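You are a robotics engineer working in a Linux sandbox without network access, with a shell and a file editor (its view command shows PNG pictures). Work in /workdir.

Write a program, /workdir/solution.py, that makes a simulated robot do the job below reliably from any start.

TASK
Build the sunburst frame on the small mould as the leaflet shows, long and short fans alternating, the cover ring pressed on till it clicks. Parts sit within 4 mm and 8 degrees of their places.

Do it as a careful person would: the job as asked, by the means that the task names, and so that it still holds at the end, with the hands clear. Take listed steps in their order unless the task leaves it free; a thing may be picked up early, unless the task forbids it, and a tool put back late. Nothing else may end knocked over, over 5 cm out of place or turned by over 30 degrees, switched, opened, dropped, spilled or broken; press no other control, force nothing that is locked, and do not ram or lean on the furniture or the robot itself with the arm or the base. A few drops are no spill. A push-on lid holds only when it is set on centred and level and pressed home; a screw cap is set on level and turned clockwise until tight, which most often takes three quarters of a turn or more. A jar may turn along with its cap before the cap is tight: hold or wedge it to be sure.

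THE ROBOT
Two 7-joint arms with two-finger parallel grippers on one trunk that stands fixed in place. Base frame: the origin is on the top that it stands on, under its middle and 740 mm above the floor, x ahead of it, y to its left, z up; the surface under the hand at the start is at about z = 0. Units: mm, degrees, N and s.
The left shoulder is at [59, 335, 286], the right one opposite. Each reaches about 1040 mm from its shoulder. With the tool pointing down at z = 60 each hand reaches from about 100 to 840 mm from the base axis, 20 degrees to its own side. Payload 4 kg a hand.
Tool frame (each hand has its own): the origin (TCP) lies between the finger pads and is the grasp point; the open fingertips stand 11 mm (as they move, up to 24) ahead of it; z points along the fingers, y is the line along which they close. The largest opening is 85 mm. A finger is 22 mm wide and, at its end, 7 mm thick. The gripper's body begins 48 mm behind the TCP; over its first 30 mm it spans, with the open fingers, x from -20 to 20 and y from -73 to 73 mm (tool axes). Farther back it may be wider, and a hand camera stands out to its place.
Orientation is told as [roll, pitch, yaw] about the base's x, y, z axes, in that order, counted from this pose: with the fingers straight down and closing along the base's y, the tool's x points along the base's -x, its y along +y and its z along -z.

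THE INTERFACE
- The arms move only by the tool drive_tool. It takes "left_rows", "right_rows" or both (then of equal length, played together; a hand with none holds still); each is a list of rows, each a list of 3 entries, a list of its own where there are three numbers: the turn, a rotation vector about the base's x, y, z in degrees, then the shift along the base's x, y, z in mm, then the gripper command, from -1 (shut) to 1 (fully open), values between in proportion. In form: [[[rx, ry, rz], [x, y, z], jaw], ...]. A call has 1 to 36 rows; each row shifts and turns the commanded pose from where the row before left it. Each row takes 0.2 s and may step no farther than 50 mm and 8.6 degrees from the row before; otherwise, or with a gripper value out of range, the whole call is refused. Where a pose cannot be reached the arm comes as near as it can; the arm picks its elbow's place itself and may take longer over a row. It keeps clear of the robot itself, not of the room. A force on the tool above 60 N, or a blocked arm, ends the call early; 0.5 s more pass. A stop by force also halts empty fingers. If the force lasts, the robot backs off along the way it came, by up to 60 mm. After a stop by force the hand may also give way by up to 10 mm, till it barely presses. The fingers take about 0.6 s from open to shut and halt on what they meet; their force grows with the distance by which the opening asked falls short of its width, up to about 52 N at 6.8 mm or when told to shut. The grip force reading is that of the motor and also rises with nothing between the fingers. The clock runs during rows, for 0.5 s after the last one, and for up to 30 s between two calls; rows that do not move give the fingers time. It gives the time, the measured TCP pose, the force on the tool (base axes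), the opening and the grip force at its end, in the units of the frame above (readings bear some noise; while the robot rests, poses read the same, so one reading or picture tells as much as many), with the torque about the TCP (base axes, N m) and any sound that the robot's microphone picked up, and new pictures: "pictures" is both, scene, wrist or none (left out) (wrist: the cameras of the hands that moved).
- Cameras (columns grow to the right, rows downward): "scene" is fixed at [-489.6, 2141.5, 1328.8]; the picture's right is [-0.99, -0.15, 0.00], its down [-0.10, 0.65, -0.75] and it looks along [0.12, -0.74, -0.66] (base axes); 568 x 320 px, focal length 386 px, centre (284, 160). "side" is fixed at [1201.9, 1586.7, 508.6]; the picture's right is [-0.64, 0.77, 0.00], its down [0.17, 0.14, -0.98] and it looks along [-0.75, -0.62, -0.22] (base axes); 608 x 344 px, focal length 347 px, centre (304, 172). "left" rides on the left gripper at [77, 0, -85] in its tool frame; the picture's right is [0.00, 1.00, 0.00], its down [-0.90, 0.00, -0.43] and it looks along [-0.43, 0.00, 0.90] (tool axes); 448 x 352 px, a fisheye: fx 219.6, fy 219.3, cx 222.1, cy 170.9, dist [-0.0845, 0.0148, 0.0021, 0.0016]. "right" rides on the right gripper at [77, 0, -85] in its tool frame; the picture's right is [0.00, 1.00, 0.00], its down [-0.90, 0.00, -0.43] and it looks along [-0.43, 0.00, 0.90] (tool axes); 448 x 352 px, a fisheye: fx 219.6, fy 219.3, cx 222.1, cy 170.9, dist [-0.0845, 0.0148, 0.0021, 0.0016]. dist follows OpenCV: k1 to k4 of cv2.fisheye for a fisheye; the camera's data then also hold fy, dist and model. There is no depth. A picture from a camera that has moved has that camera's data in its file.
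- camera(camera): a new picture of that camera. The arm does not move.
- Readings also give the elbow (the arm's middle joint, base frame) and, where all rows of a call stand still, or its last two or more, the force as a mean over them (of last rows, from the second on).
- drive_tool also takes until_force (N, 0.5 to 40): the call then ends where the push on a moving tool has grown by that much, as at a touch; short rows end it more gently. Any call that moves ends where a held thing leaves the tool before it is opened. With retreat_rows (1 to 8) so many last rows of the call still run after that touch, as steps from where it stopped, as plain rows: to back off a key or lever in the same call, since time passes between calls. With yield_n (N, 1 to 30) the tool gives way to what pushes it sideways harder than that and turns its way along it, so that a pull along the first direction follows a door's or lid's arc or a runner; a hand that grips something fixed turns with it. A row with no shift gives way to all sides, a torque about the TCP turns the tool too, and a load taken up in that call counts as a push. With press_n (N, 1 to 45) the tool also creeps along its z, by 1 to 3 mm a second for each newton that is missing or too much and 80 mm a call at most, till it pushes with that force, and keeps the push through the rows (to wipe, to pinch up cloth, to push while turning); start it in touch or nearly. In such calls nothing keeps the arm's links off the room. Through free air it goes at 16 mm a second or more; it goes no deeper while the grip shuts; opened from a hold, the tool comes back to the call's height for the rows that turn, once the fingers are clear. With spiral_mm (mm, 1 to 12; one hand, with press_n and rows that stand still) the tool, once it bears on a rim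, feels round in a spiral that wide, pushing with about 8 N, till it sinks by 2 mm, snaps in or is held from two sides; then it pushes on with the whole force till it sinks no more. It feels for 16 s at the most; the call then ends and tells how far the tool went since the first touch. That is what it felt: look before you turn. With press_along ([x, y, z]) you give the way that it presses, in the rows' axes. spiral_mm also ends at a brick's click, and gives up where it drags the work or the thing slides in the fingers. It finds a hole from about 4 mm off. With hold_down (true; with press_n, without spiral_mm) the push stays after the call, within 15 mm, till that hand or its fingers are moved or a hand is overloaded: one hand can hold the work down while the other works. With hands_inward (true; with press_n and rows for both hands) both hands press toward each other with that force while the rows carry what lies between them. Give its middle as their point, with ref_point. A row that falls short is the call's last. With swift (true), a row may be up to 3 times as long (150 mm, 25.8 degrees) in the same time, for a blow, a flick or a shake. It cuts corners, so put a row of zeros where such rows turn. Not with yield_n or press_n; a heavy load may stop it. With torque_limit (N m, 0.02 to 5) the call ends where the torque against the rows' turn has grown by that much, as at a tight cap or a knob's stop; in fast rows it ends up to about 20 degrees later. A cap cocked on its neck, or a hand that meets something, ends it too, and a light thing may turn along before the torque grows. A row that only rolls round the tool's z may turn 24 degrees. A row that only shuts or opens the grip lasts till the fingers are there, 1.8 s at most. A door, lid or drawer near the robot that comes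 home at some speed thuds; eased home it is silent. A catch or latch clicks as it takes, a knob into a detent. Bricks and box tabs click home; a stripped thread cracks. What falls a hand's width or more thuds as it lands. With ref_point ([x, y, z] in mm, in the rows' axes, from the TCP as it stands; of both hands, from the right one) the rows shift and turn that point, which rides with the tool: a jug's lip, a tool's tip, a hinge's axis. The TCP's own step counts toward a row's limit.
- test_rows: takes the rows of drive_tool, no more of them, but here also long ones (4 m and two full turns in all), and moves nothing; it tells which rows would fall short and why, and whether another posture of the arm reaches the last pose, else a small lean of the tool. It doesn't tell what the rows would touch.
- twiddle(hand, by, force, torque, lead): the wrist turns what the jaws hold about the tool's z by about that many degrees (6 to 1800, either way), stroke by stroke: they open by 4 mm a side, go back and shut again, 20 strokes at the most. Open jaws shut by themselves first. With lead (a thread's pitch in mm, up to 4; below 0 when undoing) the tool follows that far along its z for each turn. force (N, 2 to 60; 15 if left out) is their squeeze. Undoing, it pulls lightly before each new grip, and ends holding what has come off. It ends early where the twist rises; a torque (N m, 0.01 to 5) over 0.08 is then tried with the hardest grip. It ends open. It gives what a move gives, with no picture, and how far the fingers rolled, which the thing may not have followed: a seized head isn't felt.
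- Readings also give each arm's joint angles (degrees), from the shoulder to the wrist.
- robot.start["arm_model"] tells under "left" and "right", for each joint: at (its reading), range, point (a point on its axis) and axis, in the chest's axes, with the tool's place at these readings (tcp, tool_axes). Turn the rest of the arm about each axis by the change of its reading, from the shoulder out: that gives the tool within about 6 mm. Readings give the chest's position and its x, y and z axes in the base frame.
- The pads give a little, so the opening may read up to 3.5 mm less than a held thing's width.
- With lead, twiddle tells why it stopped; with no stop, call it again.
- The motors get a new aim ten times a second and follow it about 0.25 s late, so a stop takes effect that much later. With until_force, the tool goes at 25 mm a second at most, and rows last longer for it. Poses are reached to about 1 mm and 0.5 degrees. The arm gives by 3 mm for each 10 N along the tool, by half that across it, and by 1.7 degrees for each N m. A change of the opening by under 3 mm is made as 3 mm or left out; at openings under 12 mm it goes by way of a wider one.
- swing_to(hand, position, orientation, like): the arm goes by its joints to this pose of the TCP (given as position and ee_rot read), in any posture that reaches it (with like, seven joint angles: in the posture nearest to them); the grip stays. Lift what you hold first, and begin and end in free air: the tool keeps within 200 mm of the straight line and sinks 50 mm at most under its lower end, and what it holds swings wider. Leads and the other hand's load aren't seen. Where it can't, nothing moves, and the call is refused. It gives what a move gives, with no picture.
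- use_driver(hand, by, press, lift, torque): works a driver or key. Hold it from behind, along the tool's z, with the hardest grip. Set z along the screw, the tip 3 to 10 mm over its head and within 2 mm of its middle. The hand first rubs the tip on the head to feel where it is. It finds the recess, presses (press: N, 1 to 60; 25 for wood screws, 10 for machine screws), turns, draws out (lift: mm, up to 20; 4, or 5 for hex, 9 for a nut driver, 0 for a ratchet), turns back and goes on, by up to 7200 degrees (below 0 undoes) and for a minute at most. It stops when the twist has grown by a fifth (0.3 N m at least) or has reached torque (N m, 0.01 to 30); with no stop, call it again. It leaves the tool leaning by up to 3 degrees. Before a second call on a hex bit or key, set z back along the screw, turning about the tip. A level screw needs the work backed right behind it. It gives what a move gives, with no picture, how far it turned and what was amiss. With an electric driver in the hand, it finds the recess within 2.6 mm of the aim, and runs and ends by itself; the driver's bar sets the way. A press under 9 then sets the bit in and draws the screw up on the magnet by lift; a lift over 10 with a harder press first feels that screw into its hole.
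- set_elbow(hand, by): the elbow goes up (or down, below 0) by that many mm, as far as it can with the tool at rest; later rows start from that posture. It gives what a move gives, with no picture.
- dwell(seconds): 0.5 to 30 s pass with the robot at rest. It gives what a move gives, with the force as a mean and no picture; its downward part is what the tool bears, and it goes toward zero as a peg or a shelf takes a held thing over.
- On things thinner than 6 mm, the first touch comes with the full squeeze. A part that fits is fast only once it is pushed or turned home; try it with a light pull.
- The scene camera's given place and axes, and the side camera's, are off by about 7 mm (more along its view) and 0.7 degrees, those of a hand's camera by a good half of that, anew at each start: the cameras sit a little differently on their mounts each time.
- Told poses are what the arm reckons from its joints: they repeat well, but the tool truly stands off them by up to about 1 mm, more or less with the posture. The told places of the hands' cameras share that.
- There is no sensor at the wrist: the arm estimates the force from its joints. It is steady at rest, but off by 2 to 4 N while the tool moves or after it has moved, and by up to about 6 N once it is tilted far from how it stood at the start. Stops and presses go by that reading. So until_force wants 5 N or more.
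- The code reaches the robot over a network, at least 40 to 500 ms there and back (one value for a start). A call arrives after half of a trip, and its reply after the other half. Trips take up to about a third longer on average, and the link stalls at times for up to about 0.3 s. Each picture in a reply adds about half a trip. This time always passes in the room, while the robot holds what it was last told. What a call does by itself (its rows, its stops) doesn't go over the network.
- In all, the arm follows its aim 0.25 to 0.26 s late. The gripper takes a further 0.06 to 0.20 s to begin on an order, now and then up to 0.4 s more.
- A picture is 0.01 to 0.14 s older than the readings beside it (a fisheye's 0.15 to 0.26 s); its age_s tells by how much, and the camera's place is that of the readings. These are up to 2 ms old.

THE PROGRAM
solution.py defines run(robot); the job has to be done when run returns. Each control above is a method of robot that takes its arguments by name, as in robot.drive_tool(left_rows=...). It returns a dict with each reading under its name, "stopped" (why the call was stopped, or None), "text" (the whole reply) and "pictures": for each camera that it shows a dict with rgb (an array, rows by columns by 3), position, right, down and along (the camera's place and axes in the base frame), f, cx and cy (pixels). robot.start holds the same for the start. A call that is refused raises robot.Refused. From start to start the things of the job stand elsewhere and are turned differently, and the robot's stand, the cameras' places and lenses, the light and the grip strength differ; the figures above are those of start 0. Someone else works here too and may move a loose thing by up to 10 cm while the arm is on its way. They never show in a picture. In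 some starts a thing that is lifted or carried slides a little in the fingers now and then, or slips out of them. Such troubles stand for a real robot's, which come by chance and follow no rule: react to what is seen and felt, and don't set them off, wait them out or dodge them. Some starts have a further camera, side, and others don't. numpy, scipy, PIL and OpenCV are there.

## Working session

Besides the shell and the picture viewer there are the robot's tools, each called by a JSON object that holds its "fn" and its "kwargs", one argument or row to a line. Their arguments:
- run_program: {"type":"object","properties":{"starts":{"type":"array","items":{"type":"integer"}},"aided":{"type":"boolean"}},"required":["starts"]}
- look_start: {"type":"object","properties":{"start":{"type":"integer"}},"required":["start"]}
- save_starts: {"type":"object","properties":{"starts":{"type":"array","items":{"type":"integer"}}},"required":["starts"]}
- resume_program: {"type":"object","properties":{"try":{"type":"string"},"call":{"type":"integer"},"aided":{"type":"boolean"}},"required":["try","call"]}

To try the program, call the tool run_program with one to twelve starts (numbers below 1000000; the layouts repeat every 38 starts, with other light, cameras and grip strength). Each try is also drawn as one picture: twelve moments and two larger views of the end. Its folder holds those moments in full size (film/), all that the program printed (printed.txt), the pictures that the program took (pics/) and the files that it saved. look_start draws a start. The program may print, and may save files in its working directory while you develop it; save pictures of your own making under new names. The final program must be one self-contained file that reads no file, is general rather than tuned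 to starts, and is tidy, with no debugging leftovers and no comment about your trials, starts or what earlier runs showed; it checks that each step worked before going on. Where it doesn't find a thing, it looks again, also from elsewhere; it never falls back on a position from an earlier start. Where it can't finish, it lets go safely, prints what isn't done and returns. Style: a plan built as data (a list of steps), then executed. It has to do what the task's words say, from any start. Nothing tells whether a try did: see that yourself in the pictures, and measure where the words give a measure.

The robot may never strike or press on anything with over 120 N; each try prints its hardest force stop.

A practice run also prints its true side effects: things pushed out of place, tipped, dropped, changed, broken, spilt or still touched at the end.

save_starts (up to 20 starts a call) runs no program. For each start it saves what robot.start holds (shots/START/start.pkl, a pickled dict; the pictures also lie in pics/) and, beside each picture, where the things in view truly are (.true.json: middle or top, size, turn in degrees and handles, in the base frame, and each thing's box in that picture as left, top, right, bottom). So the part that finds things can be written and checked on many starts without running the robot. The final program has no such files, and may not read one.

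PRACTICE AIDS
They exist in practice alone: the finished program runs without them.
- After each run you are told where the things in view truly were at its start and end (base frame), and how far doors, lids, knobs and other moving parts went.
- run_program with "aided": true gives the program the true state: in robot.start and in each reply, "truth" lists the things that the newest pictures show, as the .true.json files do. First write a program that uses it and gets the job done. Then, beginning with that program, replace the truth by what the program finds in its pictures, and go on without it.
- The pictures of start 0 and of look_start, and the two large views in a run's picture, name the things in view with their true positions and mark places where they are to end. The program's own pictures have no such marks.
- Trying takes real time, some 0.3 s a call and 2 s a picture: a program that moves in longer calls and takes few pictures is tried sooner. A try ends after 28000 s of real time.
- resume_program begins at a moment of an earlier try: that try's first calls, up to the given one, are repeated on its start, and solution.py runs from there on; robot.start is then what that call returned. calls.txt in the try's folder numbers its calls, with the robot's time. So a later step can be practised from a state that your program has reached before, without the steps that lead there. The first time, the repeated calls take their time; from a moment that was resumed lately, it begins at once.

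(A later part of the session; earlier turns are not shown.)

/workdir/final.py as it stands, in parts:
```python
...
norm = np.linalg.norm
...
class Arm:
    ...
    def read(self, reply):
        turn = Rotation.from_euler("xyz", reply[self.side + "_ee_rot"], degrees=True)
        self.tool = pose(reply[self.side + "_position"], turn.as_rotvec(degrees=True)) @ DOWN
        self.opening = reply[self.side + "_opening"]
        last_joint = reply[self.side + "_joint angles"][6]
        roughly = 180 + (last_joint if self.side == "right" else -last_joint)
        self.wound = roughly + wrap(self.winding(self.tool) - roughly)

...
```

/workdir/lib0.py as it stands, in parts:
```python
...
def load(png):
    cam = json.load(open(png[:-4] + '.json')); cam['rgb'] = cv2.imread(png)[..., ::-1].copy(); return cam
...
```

```bash
cd /workdir && cat dev_tail.py x_drop.py off.py rep.sh t24.py; ls runs runs/* | head -80; nproc
```

```text
# ================================================================ practice recorder
import pickle as _pk, time as _tm, traceback as _tb, sys as _sy
_log = open('log.txt', 'w'); _replies = []
def L(*a): print(*a, file=_log, flush=True)
def _p(f): return f"[{f[0,3]:.1f} {f[1,3]:.1f} {f[2,3]:.1f} y{yaw_of(f):.1f} t{tilt_of(f):.1f}]"
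class _Rec:
    def __init__(s, r):
        s.r, s.start, s.Refused, s.n = r, r.start, r.Refused, 0
        _replies.append(('start', {}, s._slim(r.start)))
    def _slim(s, rep):
        return {k: ({c: {a: b for a, b in p.items() if a != 'rgb'} for c, p in v.items()} if k == 'pictures' else v) for k, v in rep.items()}
    def __getattr__(s, name):
        def call(**kw):
            try: rep = getattr(s.r, name)(**kw); s.n += 1
            except s.Refused as e: L('  ** refused', name, e); raise
            _replies.append((name, kw, s._slim(rep)))
            if name == 'drive_tool':
                h = 'left' if 'left_rows' in kw else 'right'
                odd = {k: v for k, v in rep.items() if not k.startswith(('left', 'right', 'chest', 'stopped')) and k not in ('text', 'pictures', 'time', 'stopped', 'truth', 'taken')}
                L(f"  #{s.n} t{rep['time']:.0f} {h[0]} n{len(kw[h + '_rows'])}", *[f'{k}={v}' for k, v in kw.items() if k not in ('pictures', h + '_rows')], rep[h + '_position'], rep[h + '_ee_rot'], 'Fz', rep[h + '_ft_force'][2], 'op', rep[h + '_opening'], (rep['stopped'] or '')[:95], odd or '')
            elif name == 'swing_to': h = kw['hand']; L(f"  #{s.n} t{rep['time']:.0f} swing {h}", rep[h + '_position'], rep[h + '_ee_rot'], rep[h + '_joint angles'], rep['stopped'])
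            else: L(f"  #{s.n} {name}", kw)
            return rep
        return call
def _trace(cls, name):
    f = getattr(cls, name)
    def g(self, *a, **k):
        L(name, *[x.name if isinstance(x, Kind) else _p(x) if getattr(x, 'shape', 0) == (4, 4) else x for x in [y for x in a for y in ((x.kind, x.frame, x.grip, x.rack) if isinstance(x, Attempt) else (x,))] if not isinstance(x, (View, list))])
        try: return f(self, *a, **k)
        except (Setback, Unfinished) as e: L('  !!', name, repr(e)); raise
    setattr(cls, name, g)
for _n in ('find', 'take', 'put', 'survey', 'check', 'comb', 'lay_down', 'inspect', 'note_strays', 'press', 'lay_on_rack'):
    if hasattr(Builder, _n): _trace(Builder, _n)
_detect, _measure, _sits, _calibrate, _depth = Builder.detect, measure, Builder.sits, calibrate, [0]
_names = {id(o): k.name for k in KINDS for o in (k.outline, k.in_hand, k.covered)}
def _d(self, kind, *a, **k):
    _depth[0] += 1; r = _detect(self, kind, *a, **k); _depth[0] -= 1
    L('   detect', kind.name, *[f'{s.worth:.2f}{_p(s.frame)}' for s in r if s.worth > .4]); return r
def measure(outline, frame, views, *a, **k):
    r = _measure(outline, frame, views, *a, **k)
    if not _depth[0]:
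        d = inv(frame) @ r
        L('   measure', _sy._getframe(1).f_code.co_name, _names[id(outline)], _p(r), 'd', (carry(d, outline.middle) - outline.middle).round(1), turn_of(d).round(1), 'sup', *[f'{support(outline, r, v):.2f}' for v in views])
    return r
def _s(self, kind, slot, views):
    r = _sits(self, kind, slot, views)
    if not r: L('  !! not seated', kind.name, slot)
    return r
def calibrate(outline, frame, views):
    m, f = _calibrate(outline, frame, views)
    L('mount', _sy._getframe(1).f_locals['side'], m[:3, 3].round(2), turn_of(m).round(3), _p(f), *[f'{support(outline, f, v):.2f}' for v in views]); return m, f
_best = best_fit
def best_fit(outline, starts, view, slack):
    _depth[0] += 1; r = _best(outline, starts, view, slack); _depth[0] -= 1; d = inv(starts[0]) @ r.frame
    L('   measure', _sy._getframe(1).f_code.co_name.replace('size_up', 'far'), _names[id(outline)], _p(r.frame), 'd', (carry(d, outline.middle) - outline.middle).round(1), turn_of(d).round(1), 'sup', f'{r.worth:.2f}'); return r
_rep = Setback.__init__
def _si(self, *a): L('  ** setback', *a); Exception.__init__(self, *a)
Setback.__init__ = _si
Builder.detect, Builder.sits = _d, _s
_run = run
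def run(robot):
    t = _tm.time()
    try: _run(_Rec(robot))
    except Exception: L(_tb.format_exc()); print(_tb.format_exc()[-600:])
    finally: _pk.dump(_replies, open('replies.pkl', 'wb')); L('real', t, _tm.time() - t)

# practice only: lets some parts fall on the way, to try the recovery
import random as _rd
_put0, _dropped = Builder.put, set()
def _put(self, kind, slot, held):
    arm = self.arm
    if not _dropped: _rd.seed(int(abs(self.centre[0, 3] * 1000)))
    if (kind, slot) not in _dropped:
        _dropped.add((kind, slot))
        if _rd.random() < (0.25 if kind.is_fan else 0.4):
            goal = shifted(self.seat(kind, slot, arm.tool @ held) @ inv(held), 30 * Z)
            top = max(LOW, arm.aim[2, 3], goal[2, 3])
            rows = arm.rows([arm.nearest(at_height(e, top)) for e in (arm.aim, goal)] + [goal], 30)
            k = _rd.randrange(1, len(rows)); arm.jaws = kind.openings[2]
            rows = rows[:k] + [arm.row(r[0], r[1]) for r in rows[k:k + 2]]
            arm.play(rows); arm.aim = arm.tool; arm.grip(0)
            L('  ** DROP', kind.name, slot, _p(arm.tool))
            raise Setback('dropped')
    return _put0(self, kind, slot, held)
Builder.put = _put
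import glob,pickle,re,sys,os
exec(''.join(open(f).read() for f in sorted(glob.glob('/workdir/src/[a-z]_*.py'))))
class Run:
    def __init__(s,n,st='*'):
        s.dir=sorted(glob.glob(f'/workdir/runs/{n:03d}_start{st}'))[0]; s.rep=pickle.load(open(s.dir+'/replies.pkl','rb')); s.log=open(s.dir+'/log.txt').read().split('\n')
        s.mount={}
        for l in open(s.dir+'/printed.txt').read().split('\n')+s.log:
            m=re.match(r'(?:mount )?(left|right) \[(.*?)\] \[(.*?)\]',l)
            if m: s.mount[m[1]]=pose(*[np.array(m[i].split(),float) for i in(2,3)])
        s.pics={int(os.path.basename(f).split('_')[0]):f for f in glob.glob(s.dir+'/pics/*.png')}
        s.cams=[i for i,r in enumerate(s.rep) if r[0]=='camera']; s.files=[s.pics[k] for k in sorted(s.pics) if k>0]
    def view(s,i):
        side=s.rep[i][1]['camera']; p=dict(s.rep[i][2]['pictures'][side]); p['rgb']=cv2.imread(s.files[s.cams.index(i)])[...,::-1]
        r=next(s.rep[j][2] for j in range(i,-1,-1) if side+'_position' in s.rep[j][2])
        tool=pose(r[side+'_position'],Rotation.from_euler('xyz',r[side+'_ee_rot'],degrees=True).as_rotvec(degrees=True))@DOWN
        v=View(p,tool,r[side+'_opening'],s.mount.get(side,np.eye(4))); v.rgb=p['rgb']; v.n=i; return v
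    def measures(s,who,name=''):
        out=[];cam=None
        for l in s.log:
            m=re.match(r'  #(\d+) camera',l)
            if m: cam=int(m[1])
            m=re.match(r'   measure (\w+) ([a-z ]+) \[(\S+) (\S+) (\S+) y(\S+) t',l)
            if m and m[1]==who and name in m[2]: out.append((cam,next(k for k in KINDS if k.name==m[2]),level([float(m[i]) for i in(3,4,5)],float(m[6]))))
        return out
def draw(v,items=(),box=(0,0,448,352),s=2,gamma=1,text=''):
    x0,y0,x1,y1=box; im=(255*(v.rgb/255.)**gamma).astype(np.uint8)
    im=cv2.resize(np.ascontiguousarray(im[y0:y1,x0:x1,::-1]),None,fx=s,fy=s,interpolation=cv2.INTER_CUBIC)
    for o,f in items:
        pts,_,seen=v.silhouette(o,f); e=v.edges(o,f,2.0); 
        for i,q in zip(e.expected,v.project(carry(f,pts[seen]))):
            ok=i in e.borne_out
            cv2.circle(im,tuple(np.rint((q-[x0,y0]+.5)*s-.5).astype(int).tolist()),1,(0,255,0) if ok else (255,0,255),-1)
    cv2.putText(im,f'{v.n} {text}',(3,12),0,.4,(0,255,255),1); return im
def sheet(ims,cols,out='v/a.png'):
    h=max(i.shape[0] for i in ims); w=max(i.shape[1] for i in ims); o=np.zeros((h*((len(ims)+cols-1)//cols),w*cols,3),np.uint8)
    for k,i in enumerate(ims): o[(k//cols)*h:(k//cols)*h+i.shape[0],(k%cols)*w:(k%cols)*w+i.shape[1]]=i
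    cv2.imwrite('/workdir/'+out,o)
#!/bin/sh
# rep.sh N : setbacks of a batch
for d in /workdir/runs/$(printf %03d $1)_*; do printf "== %s: " $(basename $d); grep '\*\* ' $d/log.txt | sed 's/  \*\* //; s/setback //; s/stopped in row.*hand): //; s/; the commanded.*//; s/ y-*[0-9.]* t[0-9.]*\]/]/; s/\.[0-9]//g; s/the //g; s/ fan//' | grep -v '^dropped' | tr '\n' ';' | cut -c1-${2:-900}; echo; done
exec(open('off.py').read())
def after(r,pat,nth=-1):
    i=[k for k,l in enumerate(r.log) if pat in l][nth]
    return [int(re.match(r'  #(\d+)',l)[1]) for l in r.log[i:] if re.match(r'  #\d+ camera',l)]
if __name__=='__main__':
    ims=[]
    for st,pat in ((117,'DROP'),(142,'DROP'),(128,'DROP cover'),(122,'DROP')):
        r=Run(18,st); c=after(r,pat)
        for i in c[:3]: ims.append(draw(r.view(i),[],box=(44,0,404,300),s=1.5 if 0 else 2,text=str(st)))
    sheet([cv2.resize(i,None,fx=.72,fy=.72,interpolation=cv2.INTER_AREA) for i in ims],3)
runs:
003_start0
004_start0
005_start0
006_start0
007_start0
008_start0
009_start1
010_start1
011_start0
011_start28
011_start4
011_start7
012_start10
012_start13
012_start2
012_start26
012_start3
012_start31
012_start38
012_start42
012_start45
012_start5
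012_start6
012_start66
013_start10
013_start13
013_start26
013_start27
013_start29
013_start30
013_start33
013_start34
014_start10
014_start13
014_start26
014_start27
014_start29
014_start30
014_start33
014_start34
015_start33
016_start27
016_start33
016_start4
016_start48
016_start65
017_start102
017_start103
017_start105
017_start106
017_start109
017_start78
017_start80
017_start81
017_start82
017_start86
017_start87
017_start89
018_start114
018_start115
018_start117
018_start122
018_start123
018_start126
018_start128
018_start129
018_start130
018_start133
018_start142
018_start145

runs/003_start0:
calls.txt
film
film.png
leaf0.pkl
leaf1.pkl
leaf2.pkl
leaf3.pkl
2
```

View /workdir/start0/pics/000_scene.png

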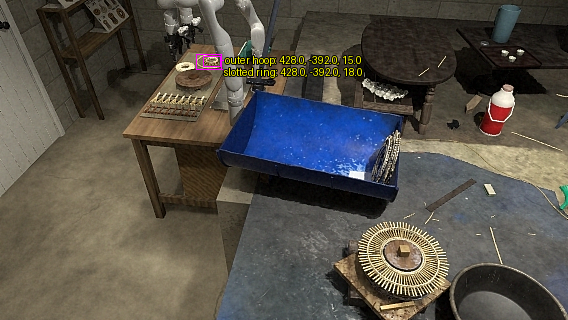

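```bash
cd /workdir && ls runs/017_start109 runs/017_start109/film | head -40; cat runs/017_start109/printed.txt | head; ./rep.sh 17
```

```text
runs/017_start109:
calls.txt
film
film.png
log.txt
pics
printed.txt
replies.pkl
solution.py

runs/017_start109/film:
00_0s.png
01_39s.png
02_85s.png
03_128s.png
04_166s.png
05_236s.png
06_293s.png
07_406s.png
08_509s.png
09_632s.png
10_914s.png
11_1002s.png
Stopped: no long fan was found. Not done: lay a long fan in slot 14; lay a short fan in slot 1; lay a short fan in slot 3; lay a short fan in slot 5; lay a short fan in slot 7; lay a short fan in slot 9; lay a short fan in slot 11; lay a short fan in slot 13; lay a short fan in slot 15; keep the fans uncovered; check the fans; set the cover ring on; press the cover ring till it clicks; check the frame
== 017_start102: 
== 017_start103: 
== 017_start105: held thing left tool;

== 017_start106: hoop did not go into its place;held thing left tool;short did not go into its place;fans have shifted;

== 017_start109: held thing left tool;long does not sit in its place;

== 017_start78: 
== 017_start80: hoop did not go into its place;

== 017_start81: 
== 017_start82: slotted ring was not where it had been seen;held thing left tool;

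== 017_start86: hoop did not go into its place;

== 017_start87: hoop was not where it had been seen;

== 017_start89: hoop was not where it had been seen;
```

View /workdir/runs/017_start106/film.png

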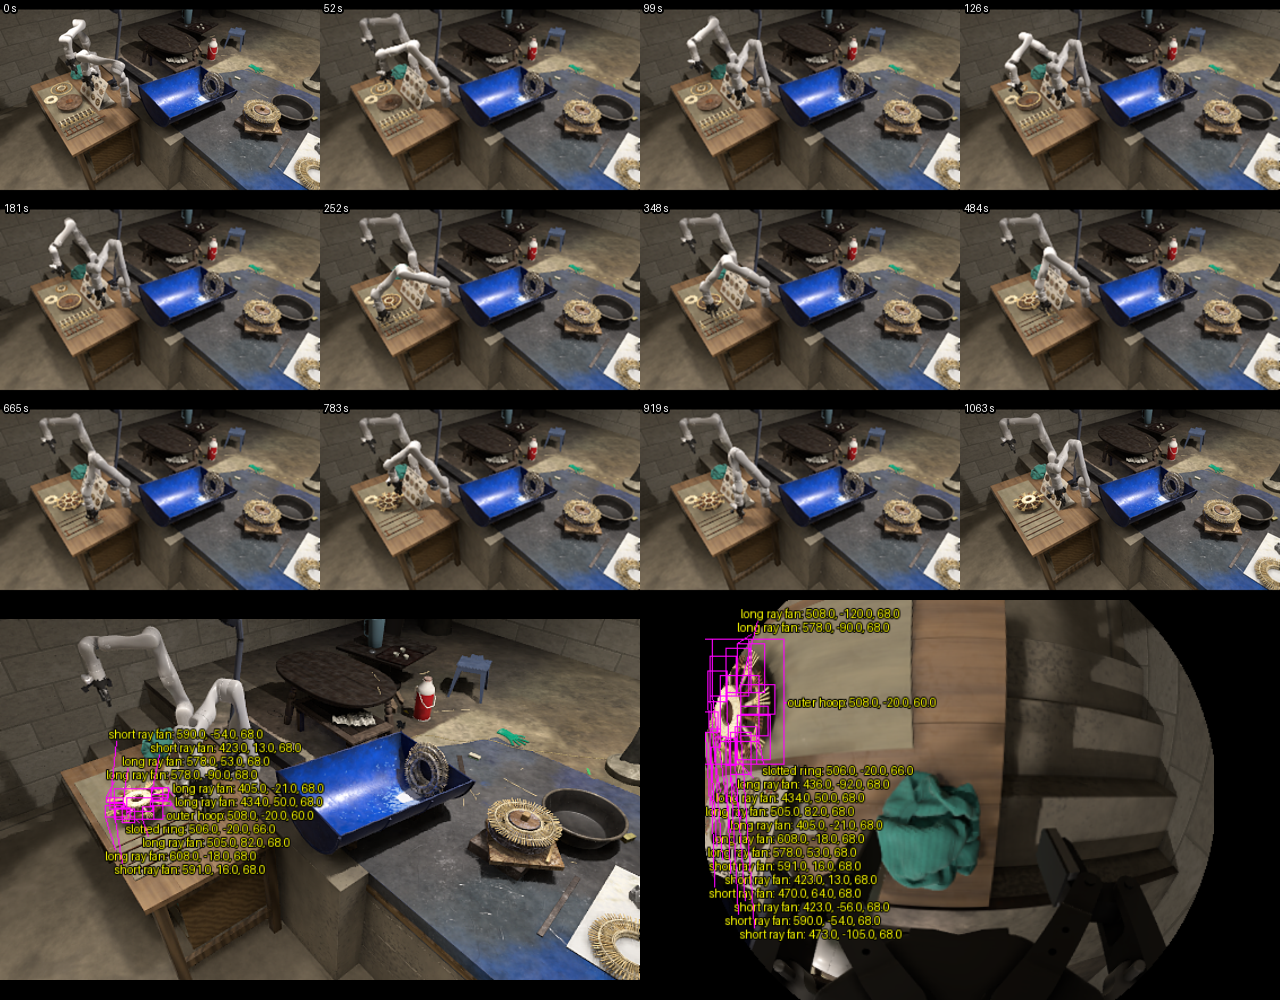

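```bash
cd /workdir && cat t20.py t18.py; python3 - <<'E'
import glob,json
for d in sorted(glob.glob('shots/*'),key=lambda s:int(s.split('/')[1]))[:40]:
    seen={}
    for f in glob.glob(d+'/pics/*.true.json'):
        j=json.load(open(f))
        L=j if isinstance(j,list) else j.get('things',j)
        for t in L: seen.setdefault(t['name'],set()).add(str(t.get('turn')))
    print(d.split('/')[1],{k:sorted(v) for k,v in seen.items() if any(w in k for w in('slotted','long','mould'))})
E
```

```text
import re,glob,numpy as np,sys,collections
res=collections.defaultdict(list)
for d in sorted(glob.glob(f'runs/{int(sys.argv[1]):03d}_*')):
    L=open(d+'/log.txt').read().split('\n')
    P=lambda l:np.array(re.search(r'\[(\S+), (\S+), (\S+)\]',l).groups(),float)
    for i,l in enumerate(L):
        m=re.match(r'put (hoop|slotted|cover|long|short)',l)
        if not m: continue
        tk=next(j for j in range(i,0,-1) if L[j].startswith('take')); fz=float(re.search(r'\[\S+ \S+ (\S+) y',L[tk])[1])
        f0=max(j for j in range(tk,i) if 'until_force' in L[j]); take=P(L[f0+1])[2]
        j=next((j for j in range(i,i+9) if 'until_force' in L[j]),None)
        if j is None: continue
        res[m[1]].append((P(L[j])[2]-take,P(L[j])[2]-(P(L[j-1])[2]-28),'stopped' in L[j],fz,take,P(L[j+1])[2]-take,float(re.search(r'Fz (\S+)',L[j])[1])))
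for k,v in res.items():
    a=np.array(v); print(k,len(a),'stopped',a[:,2].sum())
    for s in (0,1):
        b=a[a[:,2]==s]
        if len(b): print('  stop',s,*[n+str(np.percentile(b[:,c],[0,10,50,90,100]).round(1)) for n,c in (('end-take',0),('end-goal',1),('seen z',3),('take z',4),('Fz',6))])
import re,glob,numpy as np,sys
for d in sorted(glob.glob(f'runs/{int(sys.argv[1]):03d}_*')):
    txt=open(d+'/log.txt').read().split('\ninspect')
    for part in txt[-2:]:
        rows=[]
        for l in part.split('\n')[:60]:
            m=re.match(r'   measure sits (long|short) fan .* d \[(.*?)\] \[(.*?)\] sup (.*)',l)
            if m: rows.append([*map(float,m[2].split()),float(m[3].split()[2]),max(map(float,m[4].split()))])
        a=np.array(rows)
        if len(a): print(d[9:],len(a),'mean',a[:,:4].mean(0).round(1),'maxxy %.1f'%np.hypot(a[:,0],a[:,1]).max(),'maxz %.1f'%abs(a[:,2]).max(),'maxyaw %.1f'%abs(a[:,3]).max(),'minsup',a[:,4].min(),end=' || ')
    print()
0 {'slotted ring': ['None'], 'long ray fan': ['None']}
1 {'slotted ring': ['None'], 'long ray fan': ['None']}
2 {'slotted ring': ['None'], 'long ray fan': ['None']}
3 {'slotted ring': ['None'], 'long ray fan': ['None']}
4 {'slotted ring': ['None'], 'long ray fan': ['None']}
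5 {'slotted ring': ['None'], 'long ray fan': ['None']}
6 {'slotted ring': ['None'], 'long ray fan': ['None']}
7 {'slotted ring': ['None'], 'long ray fan': ['None']}
8 {'slotted ring': ['None'], 'long ray fan': ['None']}
9 {'slotted ring': ['None'], 'long ray fan': ['None']}
10 {'slotted ring': ['None'], 'long ray fan': ['None']}
11 {'slotted ring': ['None'], 'long ray fan': ['None']}
12 {'slotted ring': ['None'], 'long ray fan': ['None']}
13 {'slotted ring': ['None'], 'long ray fan': ['None']}
14 {'slotted ring': ['None'], 'long ray fan': ['None']}
15 {'slotted ring': ['None'], 'long ray fan': ['None']}
16 {'slotted ring': ['None'], 'long ray fan': ['None']}
17 {'slotted ring': ['None'], 'long ray fan': ['None']}
18 {'slotted ring': ['None'], 'long ray fan': ['None']}
19 {'slotted ring': ['None'], 'long ray fan': ['None']}
20 {'slotted ring': ['None'], 'long ray fan': ['None']}
21 {'slotted ring': ['None'], 'long ray fan': ['None']}
22 {'slotted ring': ['None'], 'long ray fan': ['None']}
23 {'slotted ring': ['None'], 'long ray fan': ['None']}
24 {'slotted ring': ['None'], 'long ray fan': ['None']}
25 {'slotted ring': ['None'], 'long ray fan': ['None']}
26 {'slotted ring': ['None'], 'long ray fan': ['None']}
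27 {'slotted ring': ['None'], 'long ray fan': ['None']}
28 {'slotted ring': ['None'], 'long ray fan': ['None']}
29 {'slotted ring': ['None'], 'long ray fan': ['None']}
30 {'slotted ring': ['None'], 'long ray fan': ['None']}
31 {'slotted ring': ['None'], 'long ray fan': ['None']}
32 {'slotted ring': ['None'], 'long ray fan': ['None']}
33 {'slotted ring': ['None'], 'long ray fan': ['None']}
34 {'slotted ring': ['None'], 'long ray fan': ['None']}
35 {'slotted ring': ['None'], 'long ray fan': ['None']}
36 {'slotted ring': ['None'], 'long ray fan': ['None']}
37 {'slotted ring': ['None'], 'long ray fan': ['None']}
```

```bash
cd /workdir && grep -n -E "^(find|take|put|check|inspect|comb|lay_|note|press|survey)|\*\*|!!" runs/018_start145/log.txt | cut -c1-150 | sed -n '95,175p'
```

```text
585:take short fan [635.0 301.3 20.8 y89.8 t0.0] [37.5 0.0 16.7 y180.0 t0.0] None
590:put short fan 3 [37.0 0.1 15.0 y180.0 t0.1]
599:check short fan 3
605:find short fan 5
613:take short fan [550.8 301.0 20.7 y89.8 t0.0] [37.5 0.0 16.7 y180.0 t0.0] None
618:put short fan 5 [37.8 0.1 14.7 y-180.0 t0.2]
627:check short fan 5
633:find short fan 7
641:take short fan [467.1 301.0 20.4 y89.9 t0.0] [37.5 0.0 16.7 y180.0 t0.0] None
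646:put short fan 7 [37.3 -0.2 14.8 y-180.0 t0.1]
655:check short fan 7
661:find short fan 9
669:take short fan [425.1 301.2 20.9 y89.9 t0.0] [37.5 0.0 16.7 y180.0 t0.0] None
674:put short fan 9 [37.4 0.1 14.9 y179.8 t0.1]
677:  ** DROP short fan 9 [470.5 158.0 129.5 y-6.3 t0.3]
678:  ** setback dropped
679:  !! put Setback('dropped')
682:comb short fan 9 [462.65854794 158.15853776 133.2861414 ]
690:  !! not seated short fan 9
691:note_strays short fan [462.65854794 158.15853776 133.2861414 ]
693:find short fan 9
706:take short fan [502.6 184.7 14.6 y175.1 t0.0] [37.5 0.0 16.7 y180.0 t0.0] 2
715:  ** setback the fingers did not get around the short fan
716:  !! take Setback('the fingers did not get around the short fan')
719:comb short fan 9 [483.33044242 186.09724594  43.744     ]
727:  !! not seated short fan 9
728:note_strays short fan [483.33044242 186.09724594  43.744     ]
730:find short fan 9
743:take short fan [502.6 184.7 14.5 y175.1 t0.0] [32.0 0.0 16.7 y180.0 t0.0] 2
752:  ** setback the fingers did not get around the short fan
753:  !! take Setback('the fingers did not get around the short fan')
756:comb short fan 9 [483.14883794 186.54764296  43.54402537]
764:  !! not seated short fan 9
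765:note_strays short fan [483.14883794 186.54764296  43.54402537]
767:find short fan 9
775:take short fan [508.9 301.0 20.7 y89.7 t0.0] [37.5 0.0 16.7 y180.0 t0.0] None
780:put short fan 9 [37.6 -0.1 15.3 y179.9 t0.0]
789:check short fan 9
795:find short fan 11
808:take short fan [503.2 184.4 14.8 y175.2 t0.0] [37.5 0.0 16.7 y180.0 t0.0] 4
817:  ** setback the fingers did not get around the short fan
818:  !! take Setback('the fingers did not get around the short fan')
821:comb short fan 11 [483.22923763 185.78333539  43.144     ]
829:  !! not seated short fan 11
830:note_strays short fan [483.22923763 185.78333539  43.144     ]
832:find short fan 11
845:take short fan [502.5 185.0 14.4 y175.2 t0.0] [32.0 0.0 16.7 y180.0 t0.0] 4
852:lay_on_rack short fan 4 [23.1 0.6 20.1 y-179.6 t0.1]
853:lay_down short fan [509.4 324.2 40.8 y-89.9 t0.1]
858:find short fan 11
870:take short fan [676.8 301.2 20.9 y89.8 t0.0] [37.5 0.0 16.7 y180.0 t0.0] None
875:put short fan 11 [37.7 0.1 15.2 y179.9 t0.1]
878:  ** DROP short fan 11 [600.5 30.8 129.8 y179.8 t0.3]
879:  ** setback dropped
880:  !! put Setback('dropped')
883:comb short fan 11 [609.44196589  30.83041784 133.71627774]
891:  !! not seated short fan 11
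892:note_strays short fan [609.44196589  30.83041784 133.71627774]
894:find short fan 11
907:comb short fan 11 [621.9927794   93.21551994  15.05867491]
915:  !! not seated short fan 11
916:note_strays short fan [621.9927794   93.21551994  15.05867491]
918:  ** setback the short fan was not where it had been seen
919:  !! find Setback('the short fan was not where it had been seen')
920:find short fan 11
933:take short fan [580.7 106.6 15.1 y-0.3 t11.9] [37.5 0.0 16.7 y180.0 t0.0] 2
942:  ** setback the fingers did not get around the short fan
943:  !! take Setback('the fingers did not get around the short fan')
946:comb short fan 11 [600.33743133 106.91556585  40.12042164]
954:  !! not seated short fan 11
955:note_strays short fan [600.33743133 106.91556585  40.12042164]
957:find short fan 11
970:take short fan [580.7 106.4 15.7 y-0.1 t11.3] [32.0 0.0 16.7 y180.0 t0.0] 2
982:lay_on_rack short fan 2 [6.6 -1.5 18.0 y-179.9 t0.2]
983:lay_down short fan [549.2 307.6 38.6 y-90.1 t0.2]
988:find short fan 11
996:take short fan [548.8 301.5 20.6 y90.0 t0.0] [37.5 0.0 16.7 y180.0 t0.0] None
1001:put short fan 11 [37.4 -0.1 14.8 y-179.7 t0.1]
1010:check short fan 11
1016:find short fan 13
1030:take short fan [512.2 492.2 8.4 y-92.7 t0.0] [37.5 0.0 16.7 y180.0 t0.0] 3
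```

```bash
cd /workdir && grep -n -B22 -A12 "does not sit" runs/017_start109/log.txt | cut -c1-190 | head -60; echo; grep -n -B16 -A3 "setback the short fan did not go" runs/017_start106/log.txt | cut -c1-190; echo; for s in 122 145; do grep -n -B10 -A6 "setback the long fan has slid" runs/018_start$s/log.txt | cut -c1-190; done
```

```text
337-  !! not seated long fan 10
338-  #210 t429 l n9 [539.3, -61.3, 161.4] [-0.1, -0.2, 5.6] Fz -0.1 op 60.4  
339-  #211 camera {'camera': 'left'}
340-   measure track slotted ring [454.7 -70.4 57.0 y90.4 t0.0] d [ 0.1 -0.2  0. ] [ 0.  0. -0.] sup 0.94
341-   measure sits long fan [488.2 -103.6 68.2 y-44.4 t0.0] d [1.9 0.1 0.2] [0.  0.  0.2] sup 0.18 0.28
342-  !! not seated long fan 10
343-  #212 t437 l n34 [449.2, -154.6, 161.7] [-0.1, -0.2, -94.2] Fz 1.8 op 60.4  
344-  #213 camera {'camera': 'left'}
345-   measure track slotted ring [454.7 -70.4 57.0 y90.3 t0.0] d [-0.  0.  0.] [ 0.   0.  -0.1] sup 0.95
346-   measure sits long fan [488.4 -103.6 68.2 y-44.6 t0.0] d [2.  0.3 0.2] [0.  0.  0.1] sup 0.18 0.28 0.25
347-  !! not seated long fan 10
348-comb long fan 10 [ 526.42188361 -141.40612641   68.        ]
349-  #214 t441 l n14 [552.7, -90.9, 199.9] [-0.1, -0.1, -179.9] Fz 1.1 op 85.1  
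350-  #215 camera {'camera': 'left'}
351-  #216 t444 l n5 [525.1, -162.6, 200.0] [-0.1, -0.1, -179.8] Fz 0.6 op 85.1  
352-  #217 camera {'camera': 'left'}
353-  #218 t446 l n5 [477.0, -141.4, 200.6] [-0.1, 0.0, -179.8] Fz 2.0 op 85.1  
354-  #219 camera {'camera': 'left'}
355-   measure sits long fan [489.5 -103.7 66.2 y-44.3 t0.0] d [ 2.8  1.2 -1.8] [0.  0.  0.4] sup 0.18 0.29 0.30
356-  !! not seated long fan 10
357-note_strays long fan [ 526.42188361 -141.40612641   68.        ]
358-   detect long fan 0.46[460.3 -185.7 47.5 y20.9 t18.2] 0.48[521.9 -132.8 80.8 y-39.3 t21.0] 0.48[359.5 -148.2 47.5 y31.2 t28.1] 0.61[364.7 -146.4 53.6 y26.6 t27.7] 0.45[442.7 -22.0 55.9 
359:  ** setback the long fan does not sit in its place
360-find long fan 10
361-  #220 t457 l n8 [469.4, -94.1, 177.4] [0.1, 4.1, 142.5] Fz 1.6 op 24.4  
362-  #221 camera {'camera': 'left'}
363-   detect long fan 0.50[342.5 -166.3 8.4 y-20.6 t0.0] 0.41[451.9 -196.4 11.0 y25.8 t0.0] 0.41[562.5 7.2 11.2 y-80.8 t0.0] 0.43[544.7 34.3 10.1 y-66.4 t0.0] 0.45[572.9 -57.9 28.6 y-104.5 
364-   measure far long fan [558.3 -163.1 67.5 y141.6 t5.6] d [ 1.4 -0.2 -4.2] [ 0.2  1.3 -1. ] sup 0.44
365-  #222 t462 l n18 [447.8, -104.9, 197.1] [0.2, -3.5, 26.6] Fz 1.1 op 24.4  
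366-  #223 camera {'camera': 'left'}
367-   detect long fan 0.50[556.0 -156.6 25.1 y-153.6 t0.0] 0.44[385.8 -164.1 8.6 y-21.6 t0.0] 0.48[486.2 -189.7 22.5 y23.1 t0.0] 0.47[358.1 36.2 6.9 y-107.6 t0.0] 0.41[456.0 -194.7 10.1 y15
368-   measure far long fan [367.1 -143.7 54.6 y25.8 t27.7] d [ 3.4  0.7 -0.6] [ 0.   0.  -0.8] sup 0.31
369-  #224 t467 l n13 [374.5, 215.8, 134.5] [0.1, 0.2, 90.1] Fz 1.8 op 24.4  
370-  #225 camera {'camera': 'left'}
371-   detect long fan 0.88[375.2 110.3 20.9 y90.0 t0.0] 0.97[332.5 110.2 20.6 y89.9 t0.0] 0.50[302.1 315.6 23.5 y-72.8 t0.0] 0.43[309.9 289.6 20.9 y-80.7 t0.0] 0.47[385.5 298.6 23.5 y-85.3 

576-  #361 t702 l n2 [509.7, 337.8, 37.0] [-0.1, 0.1, 90.1] Fz 0.6 op 12.0  
577-  #362 t704 l n4 [509.9, 337.7, 49.4] [-0.1, 0.1, 90.1] Fz -0.2 op 11.6  
578-put short fan 11 [37.4 0.2 16.0 y-179.8 t0.1]
579-  #363 t708 l n19 [585.3, -47.0, 113.9] [-0.1, -0.1, -20.0] Fz 0.8 op 11.6  
580-  #364 camera {'camera': 'left'}
581-   measure track slotted ring [506.9 -19.4 57.0 y92.3 t0.0] d [0.2 0.1 0. ] [ 0.   0.  -0.1] sup 0.92
582-   measure in_hand short fan [551.5 -34.6 97.9 y-20.1 t0.0] d [ 1.3 -0.  -0.1] [-0.   0.2  0. ] sup 0.83
583-  #365 t710 l n2 [584.5, -47.4, 111.4] [-0.1, -0.1, -20.0] Fz 0.7 op 11.6  
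584-  #366 t713 l n13 until_force=6 [585.0, -47.9, 88.8] [-0.1, -0.1, -20.0] Fz 2.4 op 11.6 stopped in row 13 (left hand): the force on the tool changed by as much as was asked; the comma 
585-  #367 t714 l n3 [584.4, -47.9, 113.8] [0.1, 0.5, -20.0] Fz 0.2 op 11.6  
586-  #368 camera {'camera': 'left'}
587-   measure track slotted ring [507.1 -19.6 57.0 y92.3 t0.0] d [-0.2 -0.1  0. ] [0.  0.  0.1] sup 0.92
588-   measure in_hand short fan [547.9 -34.3 97.7 y-20.2 t0.0] d [-1.4  0.  -0.1] [-0.2 -0.4 -0. ] sup 0.92
589-  #369 t716 l n2 [584.3, -47.6, 111.6] [-0.1, 0.0, -20.0] Fz 0.3 op 11.6  
590-  #370 t719 l n13 until_force=6 [584.4, -48.0, 88.8] [-0.1, -0.2, -20.0] Fz 1.1 op 11.6 stopped in row 12 (left hand): the force on the tool changed by as much as was asked; the comma 
591-  #371 t721 l n3 [585.2, -48.2, 113.7] [-0.4, 0.4, -20.0] Fz 0.7 op 11.6  
592:  ** setback the short fan did not go into its place
593-  !! put Setback('the short fan did not go into its place')
594-lay_down short fan [509.7 337.4 37.7 y-90.1 t0.0]
595-  #372 t725 l n19 [509.1, 337.2, 67.6] [-0.2, 0.3, 89.8] Fz 0.4 op 11.6  

109-take long fan [518.0 160.1 22.1 y90.1 t0.0] [31.5 0.0 16.7 y180.0 t0.0] None
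110-  #75 t160 r n2 [518.1, 191.7, 72.0] [0.0, 0.1, 89.7] Fz -0.2 op 23.6  
111-  #76 t163 r n9 until_force=8 [518.2, 191.4, 38.0] [0.0, 0.1, 89.7] Fz -2.2 op 23.6  
112-  #77 t164 r n2 [518.3, 191.5, 38.4] [0.0, 0.1, 90.2] Fz -2.1 op 12.1  
113-  #78 t166 r n4 [518.4, 191.9, 50.4] [0.0, 0.1, 90.2] Fz -1.9 op 12.1  
114-put long fan 0 [31.4 0.4 16.5 y-179.9 t0.1]
115-  #79 t168 r n10 [555.8, 56.8, 114.4] [-0.1, -0.2, 89.8] Fz -0.6 op 12.1  
116-  #80 camera {'camera': 'right'}
117-   measure track slotted ring [555.6 -19.8 57.0 y90.0 t0.0] d [-0.3 -0.3  0. ] [0.  0.  0.1] sup 0.92
118-   measure in_hand long fan [555.3 26.4 98.2 y89.7 t0.0] d [ 0.9 -0.   0.1] [ 0.1  0.3 -0. ] sup 0.46
119:  ** setback the long fan has slid in the fingers
120-  !! put Setback('the long fan has slid in the fingers')
121-lay_down long fan [517.9 191.6 38.7 y-89.9 t0.0]
122-  #81 t172 r n13 [517.6, 191.4, 147.8] [0.0, -0.2, 89.8] Fz -0.6 op 11.5  
123-  #82 t179 r n33 until_force=6 [517.7, 191.9, 38.5] [-0.1, -0.1, 89.8] Fz 3.0 op 11.5  
124-  #83 t181 r n2 [517.4, 191.9, 36.2] [-0.1, -0.1, 89.8] Fz -1.0 op 19.2  
125-  #84 t182 r n4 [517.9, 191.5, 56.2] [-0.1, -0.1, 89.8] Fz -1.2 op 19.2  
1319-take long fan [425.8 162.6 21.5 y90.5 t0.0] [42.5 0.0 16.7 y180.0 t0.0] None
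1320-  #799 t1493 l n2 [426.0, 204.8, 71.1] [0.1, 0.1, 90.3] Fz -0.9 op 24.0  {'stops so far': '1, the hardest at 60 N'}
1321-  #800 t1495 l n9 until_force=8 [425.7, 204.8, 38.0] [0.1, 0.1, 90.3] Fz -0.1 op 24.0  {'stops so far': '1, the hardest at 60 N'}
1322-  #801 t1497 l n2 [425.4, 204.9, 37.7] [-0.1, -0.1, 90.3] Fz 0.1 op 11.6  {'stops so far': '1, the hardest at 60 N'}
1323-  #802 t1498 l n4 [425.5, 204.6, 49.6] [-0.1, -0.1, 90.3] Fz -1.1 op 11.6  {'stops so far': '1, the hardest at 60 N'}
1324-put long fan 6 [42.3 -0.1 15.6 y179.8 t0.1]
1325-  #803 t1503 l n21 [443.3, -80.2, 114.0] [-0.4, -0.2, -135.6] Fz 0.5 op 11.6  {'stops so far': '1, the hardest at 60 N'}
1326-  #804 camera {'camera': 'left'}
1327-   measure track slotted ring [504.8 -18.7 57.0 y88.7 t0.0] d [-0.2  0.2  0. ] [ 0.   0.  -1.1] sup 0.95
1328-   measure in_hand long fan [474.4 -49.4 98.4 y-135.4 t0.0] d [-1.6 -0.   0.1] [0.3 0.1 0. ] sup 0.46
1329:  ** setback the long fan has slid in the fingers
1330-  !! put Setback('the long fan has slid in the fingers')
1331-lay_down long fan [425.4 205.1 38.1 y-89.5 t0.0]
1332-  #805 t1508 l n24 [425.6, 205.2, 148.0] [0.2, 0.2, 90.6] Fz -0.9 op 11.6  {'stops so far': '1, the hardest at 60 N'}
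1333-  #806 t1516 l n33 until_force=6 [425.7, 204.7, 37.5] [0.2, 0.2, 90.7] Fz -1.2 op 11.6 stopped in row 33 (left hand): the force on the tool changed by as much as was asked; the comma {'
1334-  #807 t1518 l n2 [425.9, 204.7, 37.5] [0.2, 0.2, 90.7] Fz -1.6 op 19.2  {'stops so far': '1, the hardest at 60 N'}
1335-  #808 t1519 l n4 [426.4, 205.0, 58.0] [0.2, 0.2, 90.7] Fz -1.5 op 19.2  {'stops so far': '1, the hardest at 60 N'}
```

```bash
cd /workdir && grep -n -E "^(find|take|put|check|inspect|comb|lay_|note|press|survey)|\*\*|!!" runs/018_start145/log.txt | cut -c1-150 | sed -n '175,260p'
```

```text
1030:take short fan [512.2 492.2 8.4 y-92.7 t0.0] [37.5 0.0 16.7 y180.0 t0.0] 3
1035:lay_on_rack short fan 3 [37.7 0.1 17.3 y179.7 t0.1]
1036:lay_down short fan [549.0 339.3 37.9 y-90.3 t0.1]
1041:find short fan 13
1049:take short fan [549.1 304.0 20.9 y89.0 t0.0] [37.5 0.0 16.7 y180.0 t0.0] None
1054:put short fan 13 [37.4 -0.3 15.1 y179.8 t0.1]
1063:check short fan 13
1069:find short fan 15
1082:take short fan [343.3 390.0 5.3 y-102.0 t7.8] [37.5 0.0 16.7 y180.0 t0.0] 3
1087:lay_on_rack short fan 3 [37.2 0.1 22.5 y-180.0 t0.2]
1088:lay_down short fan [549.9 341.2 43.4 y-91.0 t0.2]
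1093:find short fan 15
1101:take short fan [547.7 306.4 20.7 y88.3 t0.0] [37.5 0.0 16.7 y180.0 t0.0] None
1106:put short fan 15 [37.9 0.3 16.0 y179.9 t0.1]
1109:  ** DROP short fan 15 [546.5 286.9 129.9 y-95.8 t0.2]
1110:  ** setback dropped
1111:  !! put Setback('dropped')
1114:comb short fan 15 [547.76922951 294.1820793  133.65808947]
1122:  !! not seated short fan 15
1123:note_strays short fan [547.76922951 294.1820793  133.65808947]
1125:find short fan 15
1133:take short fan [567.4 284.2 20.2 y98.3 t0.0] [37.5 0.0 16.7 y180.0 t0.0] None
1138:put short fan 15 [37.7 0.1 18.2 y-179.8 t0.2]
1147:check short fan 15
1153:inspect
1172:  !! not seated hoop 0
1176:  !! not seated long fan 6
1183:  !! not seated long fan 8
1185:  !! not seated long fan 14
1187:note_strays long fan [505.06563259 -18.58854753  57.        ]
1189:  ** setback fans have shifted
1190:find long fan 6
1203:take long fan [505.1 -66.1 68.4 y-93.2 t0.0] [42.5 0.0 16.7 y180.0 t0.0] 2
1208:lay_on_rack long fan 2 [42.4 -0.2 16.6 y-179.8 t0.4]
1209:lay_down long fan [549.9 205.5 37.5 y-89.2 t0.4]
1214:find long fan 6
1222:take long fan [550.7 166.1 21.2 y91.3 t0.0] [42.5 0.0 16.7 y180.0 t0.0] None
1227:put long fan 6 [42.9 0.3 16.0 y180.0 t0.1]
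1241:  ** setback the long fan did not go into its place
1242:  !! put Setback('the long fan did not go into its place')
1243:lay_down long fan [549.7 208.6 37.9 y-88.7 t0.0]
1248:comb long fan 6 [549.50435655 222.42311969  38.76691454]
1256:  !! not seated long fan 6
1257:note_strays long fan [549.50435655 222.42311969  38.76691454]
1259:inspect
1278:  !! not seated hoop 0
1287:find long fan 6
1300:take long fan [471.1 -52.9 68.1 y-137.5 t0.0] [42.5 0.0 16.7 y180.0 t0.0] 2
1305:lay_on_rack long fan 2 [42.2 0.2 17.2 y-179.8 t0.2]
1306:lay_down long fan [425.0 203.6 38.4 y-89.8 t0.2]
1311:find long fan 6
1319:take long fan [425.8 162.6 21.5 y90.5 t0.0] [42.5 0.0 16.7 y180.0 t0.0] None
1324:put long fan 6 [42.3 -0.1 15.6 y179.8 t0.1]
1329:  ** setback the long fan has slid in the fingers
1330:  !! put Setback('the long fan has slid in the fingers')
1331:lay_down long fan [425.4 205.1 38.1 y-89.5 t0.0]
1336:comb long fan 6 [426.18253261 218.04009664  41.29847541]
1344:  !! not seated long fan 6
1345:note_strays long fan [426.18253261 218.04009664  41.29847541]
1347:inspect
1366:  !! not seated hoop 0
1375:find long fan 6
1392:take long fan [551.0 167.6 20.8 y91.6 t0.0] [37.0 0.0 16.7 y180.0 t0.0] None
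1397:put long fan 6 [36.9 -0.2 15.1 y-180.0 t0.1]
1406:check long fan 6
1412:find long fan 8
1420:take long fan [426.2 162.6 21.4 y90.7 t0.0] [42.5 0.0 16.7 y180.0 t0.0] None
1425:put long fan 8 [42.5 0.7 16.1 y-179.8 t0.1]
1434:check long fan 8
1440:find long fan 14
1453:take long fan [637.8 -12.4 21.4 y106.6 t5.5] [42.5 0.0 16.7 y180.0 t0.0] 3
1462:  ** setback the fingers did not get around the long fan
1463:  !! take Setback('the fingers did not get around the long fan')
1466:comb long fan 14 [629.69032512  16.25923051  86.02589678]
1474:  !! not seated long fan 14
1475:note_strays long fan [629.69032512  16.25923051  86.02589678]
1477:find long fan 14
1494:take long fan [636.7 -12.4 21.1 y105.9 t5.4] [37.0 0.0 16.7 y180.0 t0.0] 3
1503:  ** setback the fingers did not get around the long fan
1504:  !! take Setback('the fingers did not get around the long fan')
1507:comb long fan 14 [629.0490359   15.49461644  80.43817719]
1515:  !! not seated long fan 14
1516:note_strays long fan [629.0490359   15.49461644  80.43817719]
1518:find long fan 14
1531:take long fan [637.7 -13.5 13.6 y106.1 t0.0] [31.5 0.0 16.7 y180.0 t0.0] 3
1540:  ** setback the fingers did not get around the long fan
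```

```bash
cd /workdir && cat > t25.py <<'E'
import re,glob,numpy as np,sys
lo=int(sys.argv[1]) if len(sys.argv)>1 else 11
for d in sorted(glob.glob('runs/0*')):
    if int(d[5:8])<lo: continue
    try: L=open(d+'/log.txt').read().split('\n')
    except: continue
    P=lambda l:np.array(re.search(r'\[(\S+), (\S+), (\S+)\]',l).groups(),float)
    for i,l in enumerate(L):
        if l.startswith('  #') and 'held thing' in l:
            if any('DROP' in x for x in L[i:i+4]): continue
            tk=next(j for j in range(i,0,-1) if L[j].startswith('take'))
            m=re.match(r'take ([a-z ]+) \[(\S+) (\S+) (\S+)',L[tk]); c=None
            for j in range(i,0,-1):
                mm=re.match(r'   measure track .*? \[(\S+) (\S+)',L[j]) or re.match(r'mount .*\] \[(\S+) (\S+) \S+ y',L[j])
                if mm: c=np.array(mm.groups(),float); break
            p=P(l); t0=next(x for x in L[tk+1:] if x.startswith('  #')); 
            print(d[5:],m[1],'nth take',sum(x.startswith('take') for x in L[:tk+1]),'calls since take',sum(x.startswith('  #') for x in L[tk:i+1]),re.search(r'row \d+',l) and re.search(r'row \d+',l)[0],l.split()[3],'z',p[2],'from pick',np.linalg.norm(p[:2]-P(t0)[:2]).round(),'from mould',None if c is None else np.linalg.norm(p[:2]-c).round())
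E
python3 t25.py
```

```text
012_start38 slotted ring nth take 2 calls since take 5 row 6 n16 z 130.6 from pick 81.0 from mould 287.0
012_start42 hoop nth take 2 calls since take 4 row 4 n4 z 48.5 from pick 1.0 from mould 429.0
012_start45 hoop nth take 1 calls since take 5 row 4 n16 z 129.9 from pick 7.0 from mould 417.0
012_start66 cover ring nth take 26 calls since take 20 row 4 n4 z 102.6 from pick 243.0 from mould 4.0
017_start105 cover ring nth take 20 calls since take 4 row 4 n4 z 55.0 from pick 0.0 from mould 275.0
017_start106 long fan nth take 5 calls since take 5 row 7 n14 z 130.1 from pick 101.0 from mould 160.0
017_start109 hoop nth take 1 calls since take 5 row 6 n16 z 129.5 from pick 66.0 from mould 367.0
017_start82 cover ring nth take 19 calls since take 4 row 4 n4 z 55.9 from pick 0.0 from mould 274.0
018_start126 hoop nth take 1 calls since take 5 row 7 n16 z 130.2 from pick 110.0 from mould 315.0
018_start128 slotted ring nth take 3 calls since take 5 row 7 n7 z 116.2 from pick 93.0 from mould 48.0
018_start145 short fan nth take 27 calls since take 8 row 23 n33 z 70.8 from pick 142.0 from mould 342.0
```

```bash
cd /workdir && grep -n -h -E "^(HOOP|RING|COVER) " src_old*/e_builder.py runs/00[5-9]*/solution.py runs/010*/solution.py| sort -u | cut -c1-220; grep -h -B8 -A2 "held thing" runs/017_start105/log.txt | cut -c1-170; python3 - <<'E'
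import json,glob
for f in glob.glob('/workdir/shots/0/pics/*.true.json'):
    j=json.load(open(f)); L=j if isinstance(j,list) else j.get('things',j)
    for t in L:
        if 'fan' not in t['name']: print(t)
E
```

```text
37:HOOP = Kind("hoop", hoop_outline(), (9,), (0, 54), wall_grips(110.5, 25.5), (40, 12.5, 24), 190)
38:HOOP = Kind("hoop", hoop_outline(), (9,), (0, 54), wall_grips(110.5, 25.5), (40, 12.5, 24), 190)
38:RING = Kind("slotted ring", ring_outline(), (9,), (0, 57), wall_grips(48.5, 30.5), (48, 28.3, 40), 135)
39:COVER = Kind("cover ring", cover_outline(), (9,), (0, 70.5), wall_grips(47.5, 34.2), (54, 36.7, 48), 135)
39:RING = Kind("slotted ring", ring_outline(), (9,), (0, 57), wall_grips(48.5, 30.5), (48, 28.3, 40), 135)
40:COVER = Kind("cover ring", cover_outline(), (9,), (0, 70.5), wall_grips(47.5, 34.2), (54, 36.7, 48), 135)
40:HOOP = Kind("hoop", hoop_outline(), (9,), (0, 54), wall_grips(110.5, 25.5), (40, 12.5, 24), 190)
41:RING = Kind("slotted ring", ring_outline(), (9,), (0, 57), wall_grips(48.5, 30.5), (48, 28.3, 40), 135)
42:COVER = Kind("cover ring", cover_outline(), (9,), (0, 70.5), wall_grips(47.5, 34.2), (54, 36.7, 48), 135)
500:HOOP = Kind("hoop", hoop_outline(), (9,), (0, 54), wall_grips(110.5, 25.5), (40, 13.2, 24), 190)
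501:RING = Kind("slotted ring", ring_outline(), (9,), (0, 57), wall_grips(49, 30.5), (48, 29, 40), 135)
502:COVER = Kind("cover ring", cover_outline(), (9,), (0, 70), wall_grips(47.5, 34.2), (54, 36.5, 48), 135)
504:HOOP = Kind("hoop", hoop_outline(), (9,), (0, 54), wall_grips(110.5, 25.5), (40, 13.2, 24), 190)
505:RING = Kind("slotted ring", ring_outline(), (9,), (0, 57), wall_grips(49, 30.5), (48, 29, 40), 135)
506:COVER = Kind("cover ring", cover_outline(), (9,), (0, 70), wall_grips(47.5, 34.2), (54, 36.5, 48), 135)
   measure far cover ring [685.5 -208.1 9.8 y0.0 t0.0] d [ 3.  -1.3  2.8] [0. 0. 0.] sup 0.98
  #374 t758 r n6 [704.0, -251.3, 78.8] [0.1, -0.1, -157.7] Fz 1.3 op 54.3  
  #375 camera {'camera': 'right'}
   measure find cover ring [685.7 -208.0 9.4 y0.0 t0.0] d [ 0.2  0.  -0.4] [ 0.  0. -0.] sup 0.98 0.90
take cover ring [685.7 -208.0 9.4 y0.0 t0.0] [18.2 -43.9 34.2 y22.5 t0.0] None
  #376 t760 r n2 [704.3, -251.4, 76.6] [0.1, -0.1, -157.2] Fz 2.0 op 54.3  
  #377 t762 r n9 until_force=8 [704.3, -251.6, 43.2] [0.1, -0.1, -157.2] Fz 1.2 op 54.3  
  #378 t764 r n2 [704.2, -251.7, 42.9] [0.1, -0.1, -157.2] Fz 1.8 op 36.5  
  #379 t766 r n4 [704.3, -251.3, 55.0] [0.1, -0.1, -157.2] Fz 0.8 op 0.0 stopped in row 4 (right hand): the held thing left the tool; the commanded pose is now the meas 
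  ** setback stopped in row 4 (right hand): the held thing left the tool; the commanded pose is now the measured one
  !! take Setback('stopped in row 4 (right hand): the held thing left the tool; the commanded pose is now the measured one')
  #380 t767 r n2 [704.3, -251.4, 54.9] [0.1, -0.1, -157.2] Fz 0.7 op 48.3  
  #381 t769 r n4 [704.3, -251.4, 75.6] [0.1, 0.0, -157.2] Fz 1.4 op 48.3  
{'name': 'outer hoop', 'centre': [428.0, -392.0, 15.0], 'size': [233.0, 233.0, 12.0], 'yaw': 90.0, 'tilt': 0, 'foot_top_z': [9.0, 21.0], 'box': [93, 177, 141, 189]}
{'name': 'slotted ring', 'centre': [428.0, -392.0, 18.0], 'size': [128.0, 128.0, 18.0], 'yaw': 90.0, 'tilt': 0, 'foot_top_z': [9.0, 27.0], 'box': [104, 178, 131, 187]}
{'name': 'outer hoop', 'centre': [428.0, -392.0, 15.0], 'size': [233.0, 233.0, 12.0], 'yaw': 90.0, 'tilt': 0, 'foot_top_z': [9.0, 21.0], 'box': [196, 54, 221, 69]}
{'name': 'slotted ring', 'centre': [428.0, -392.0, 18.0], 'size': [128.0, 128.0, 18.0], 'yaw': 90.0, 'tilt': 0, 'foot_top_z': [9.0, 27.0], 'box': [203, 56, 220, 66]}
{'name': 'outer hoop', 'centre': [428.0, -392.0, 15.0], 'size': [233.0, 233.0, 12.0], 'yaw': 90.0, 'tilt': 0, 'foot_top_z': [9.0, 21.0], 'box': [36, 48, 134, 175]}
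{'name': 'slotted ring', 'centre': [428.0, -392.0, 18.0], 'size': [128.0, 128.0, 18.0], 'yaw': 90.0, 'tilt': 0, 'foot_top_z': [9.0, 27.0], 'box': [48, 82, 106, 155]}
{'name': 'outer hoop', 'centre': [428.0, -392.0, 15.0], 'size': [233.0, 233.0, 12.0], 'yaw': 90.0, 'tilt': 0, 'foot_top_z': [9.0, 21.0], 'box': [5, 95, 54, 178]}
{'name': 'slotted ring', 'centre': [428.0, -392.0, 18.0], 'size': [128.0, 128.0, 18.0], 'yaw': 90.0, 'tilt': 0, 'foot_top_z': [9.0, 27.0], 'box': [11, 118, 40, 164]}
```

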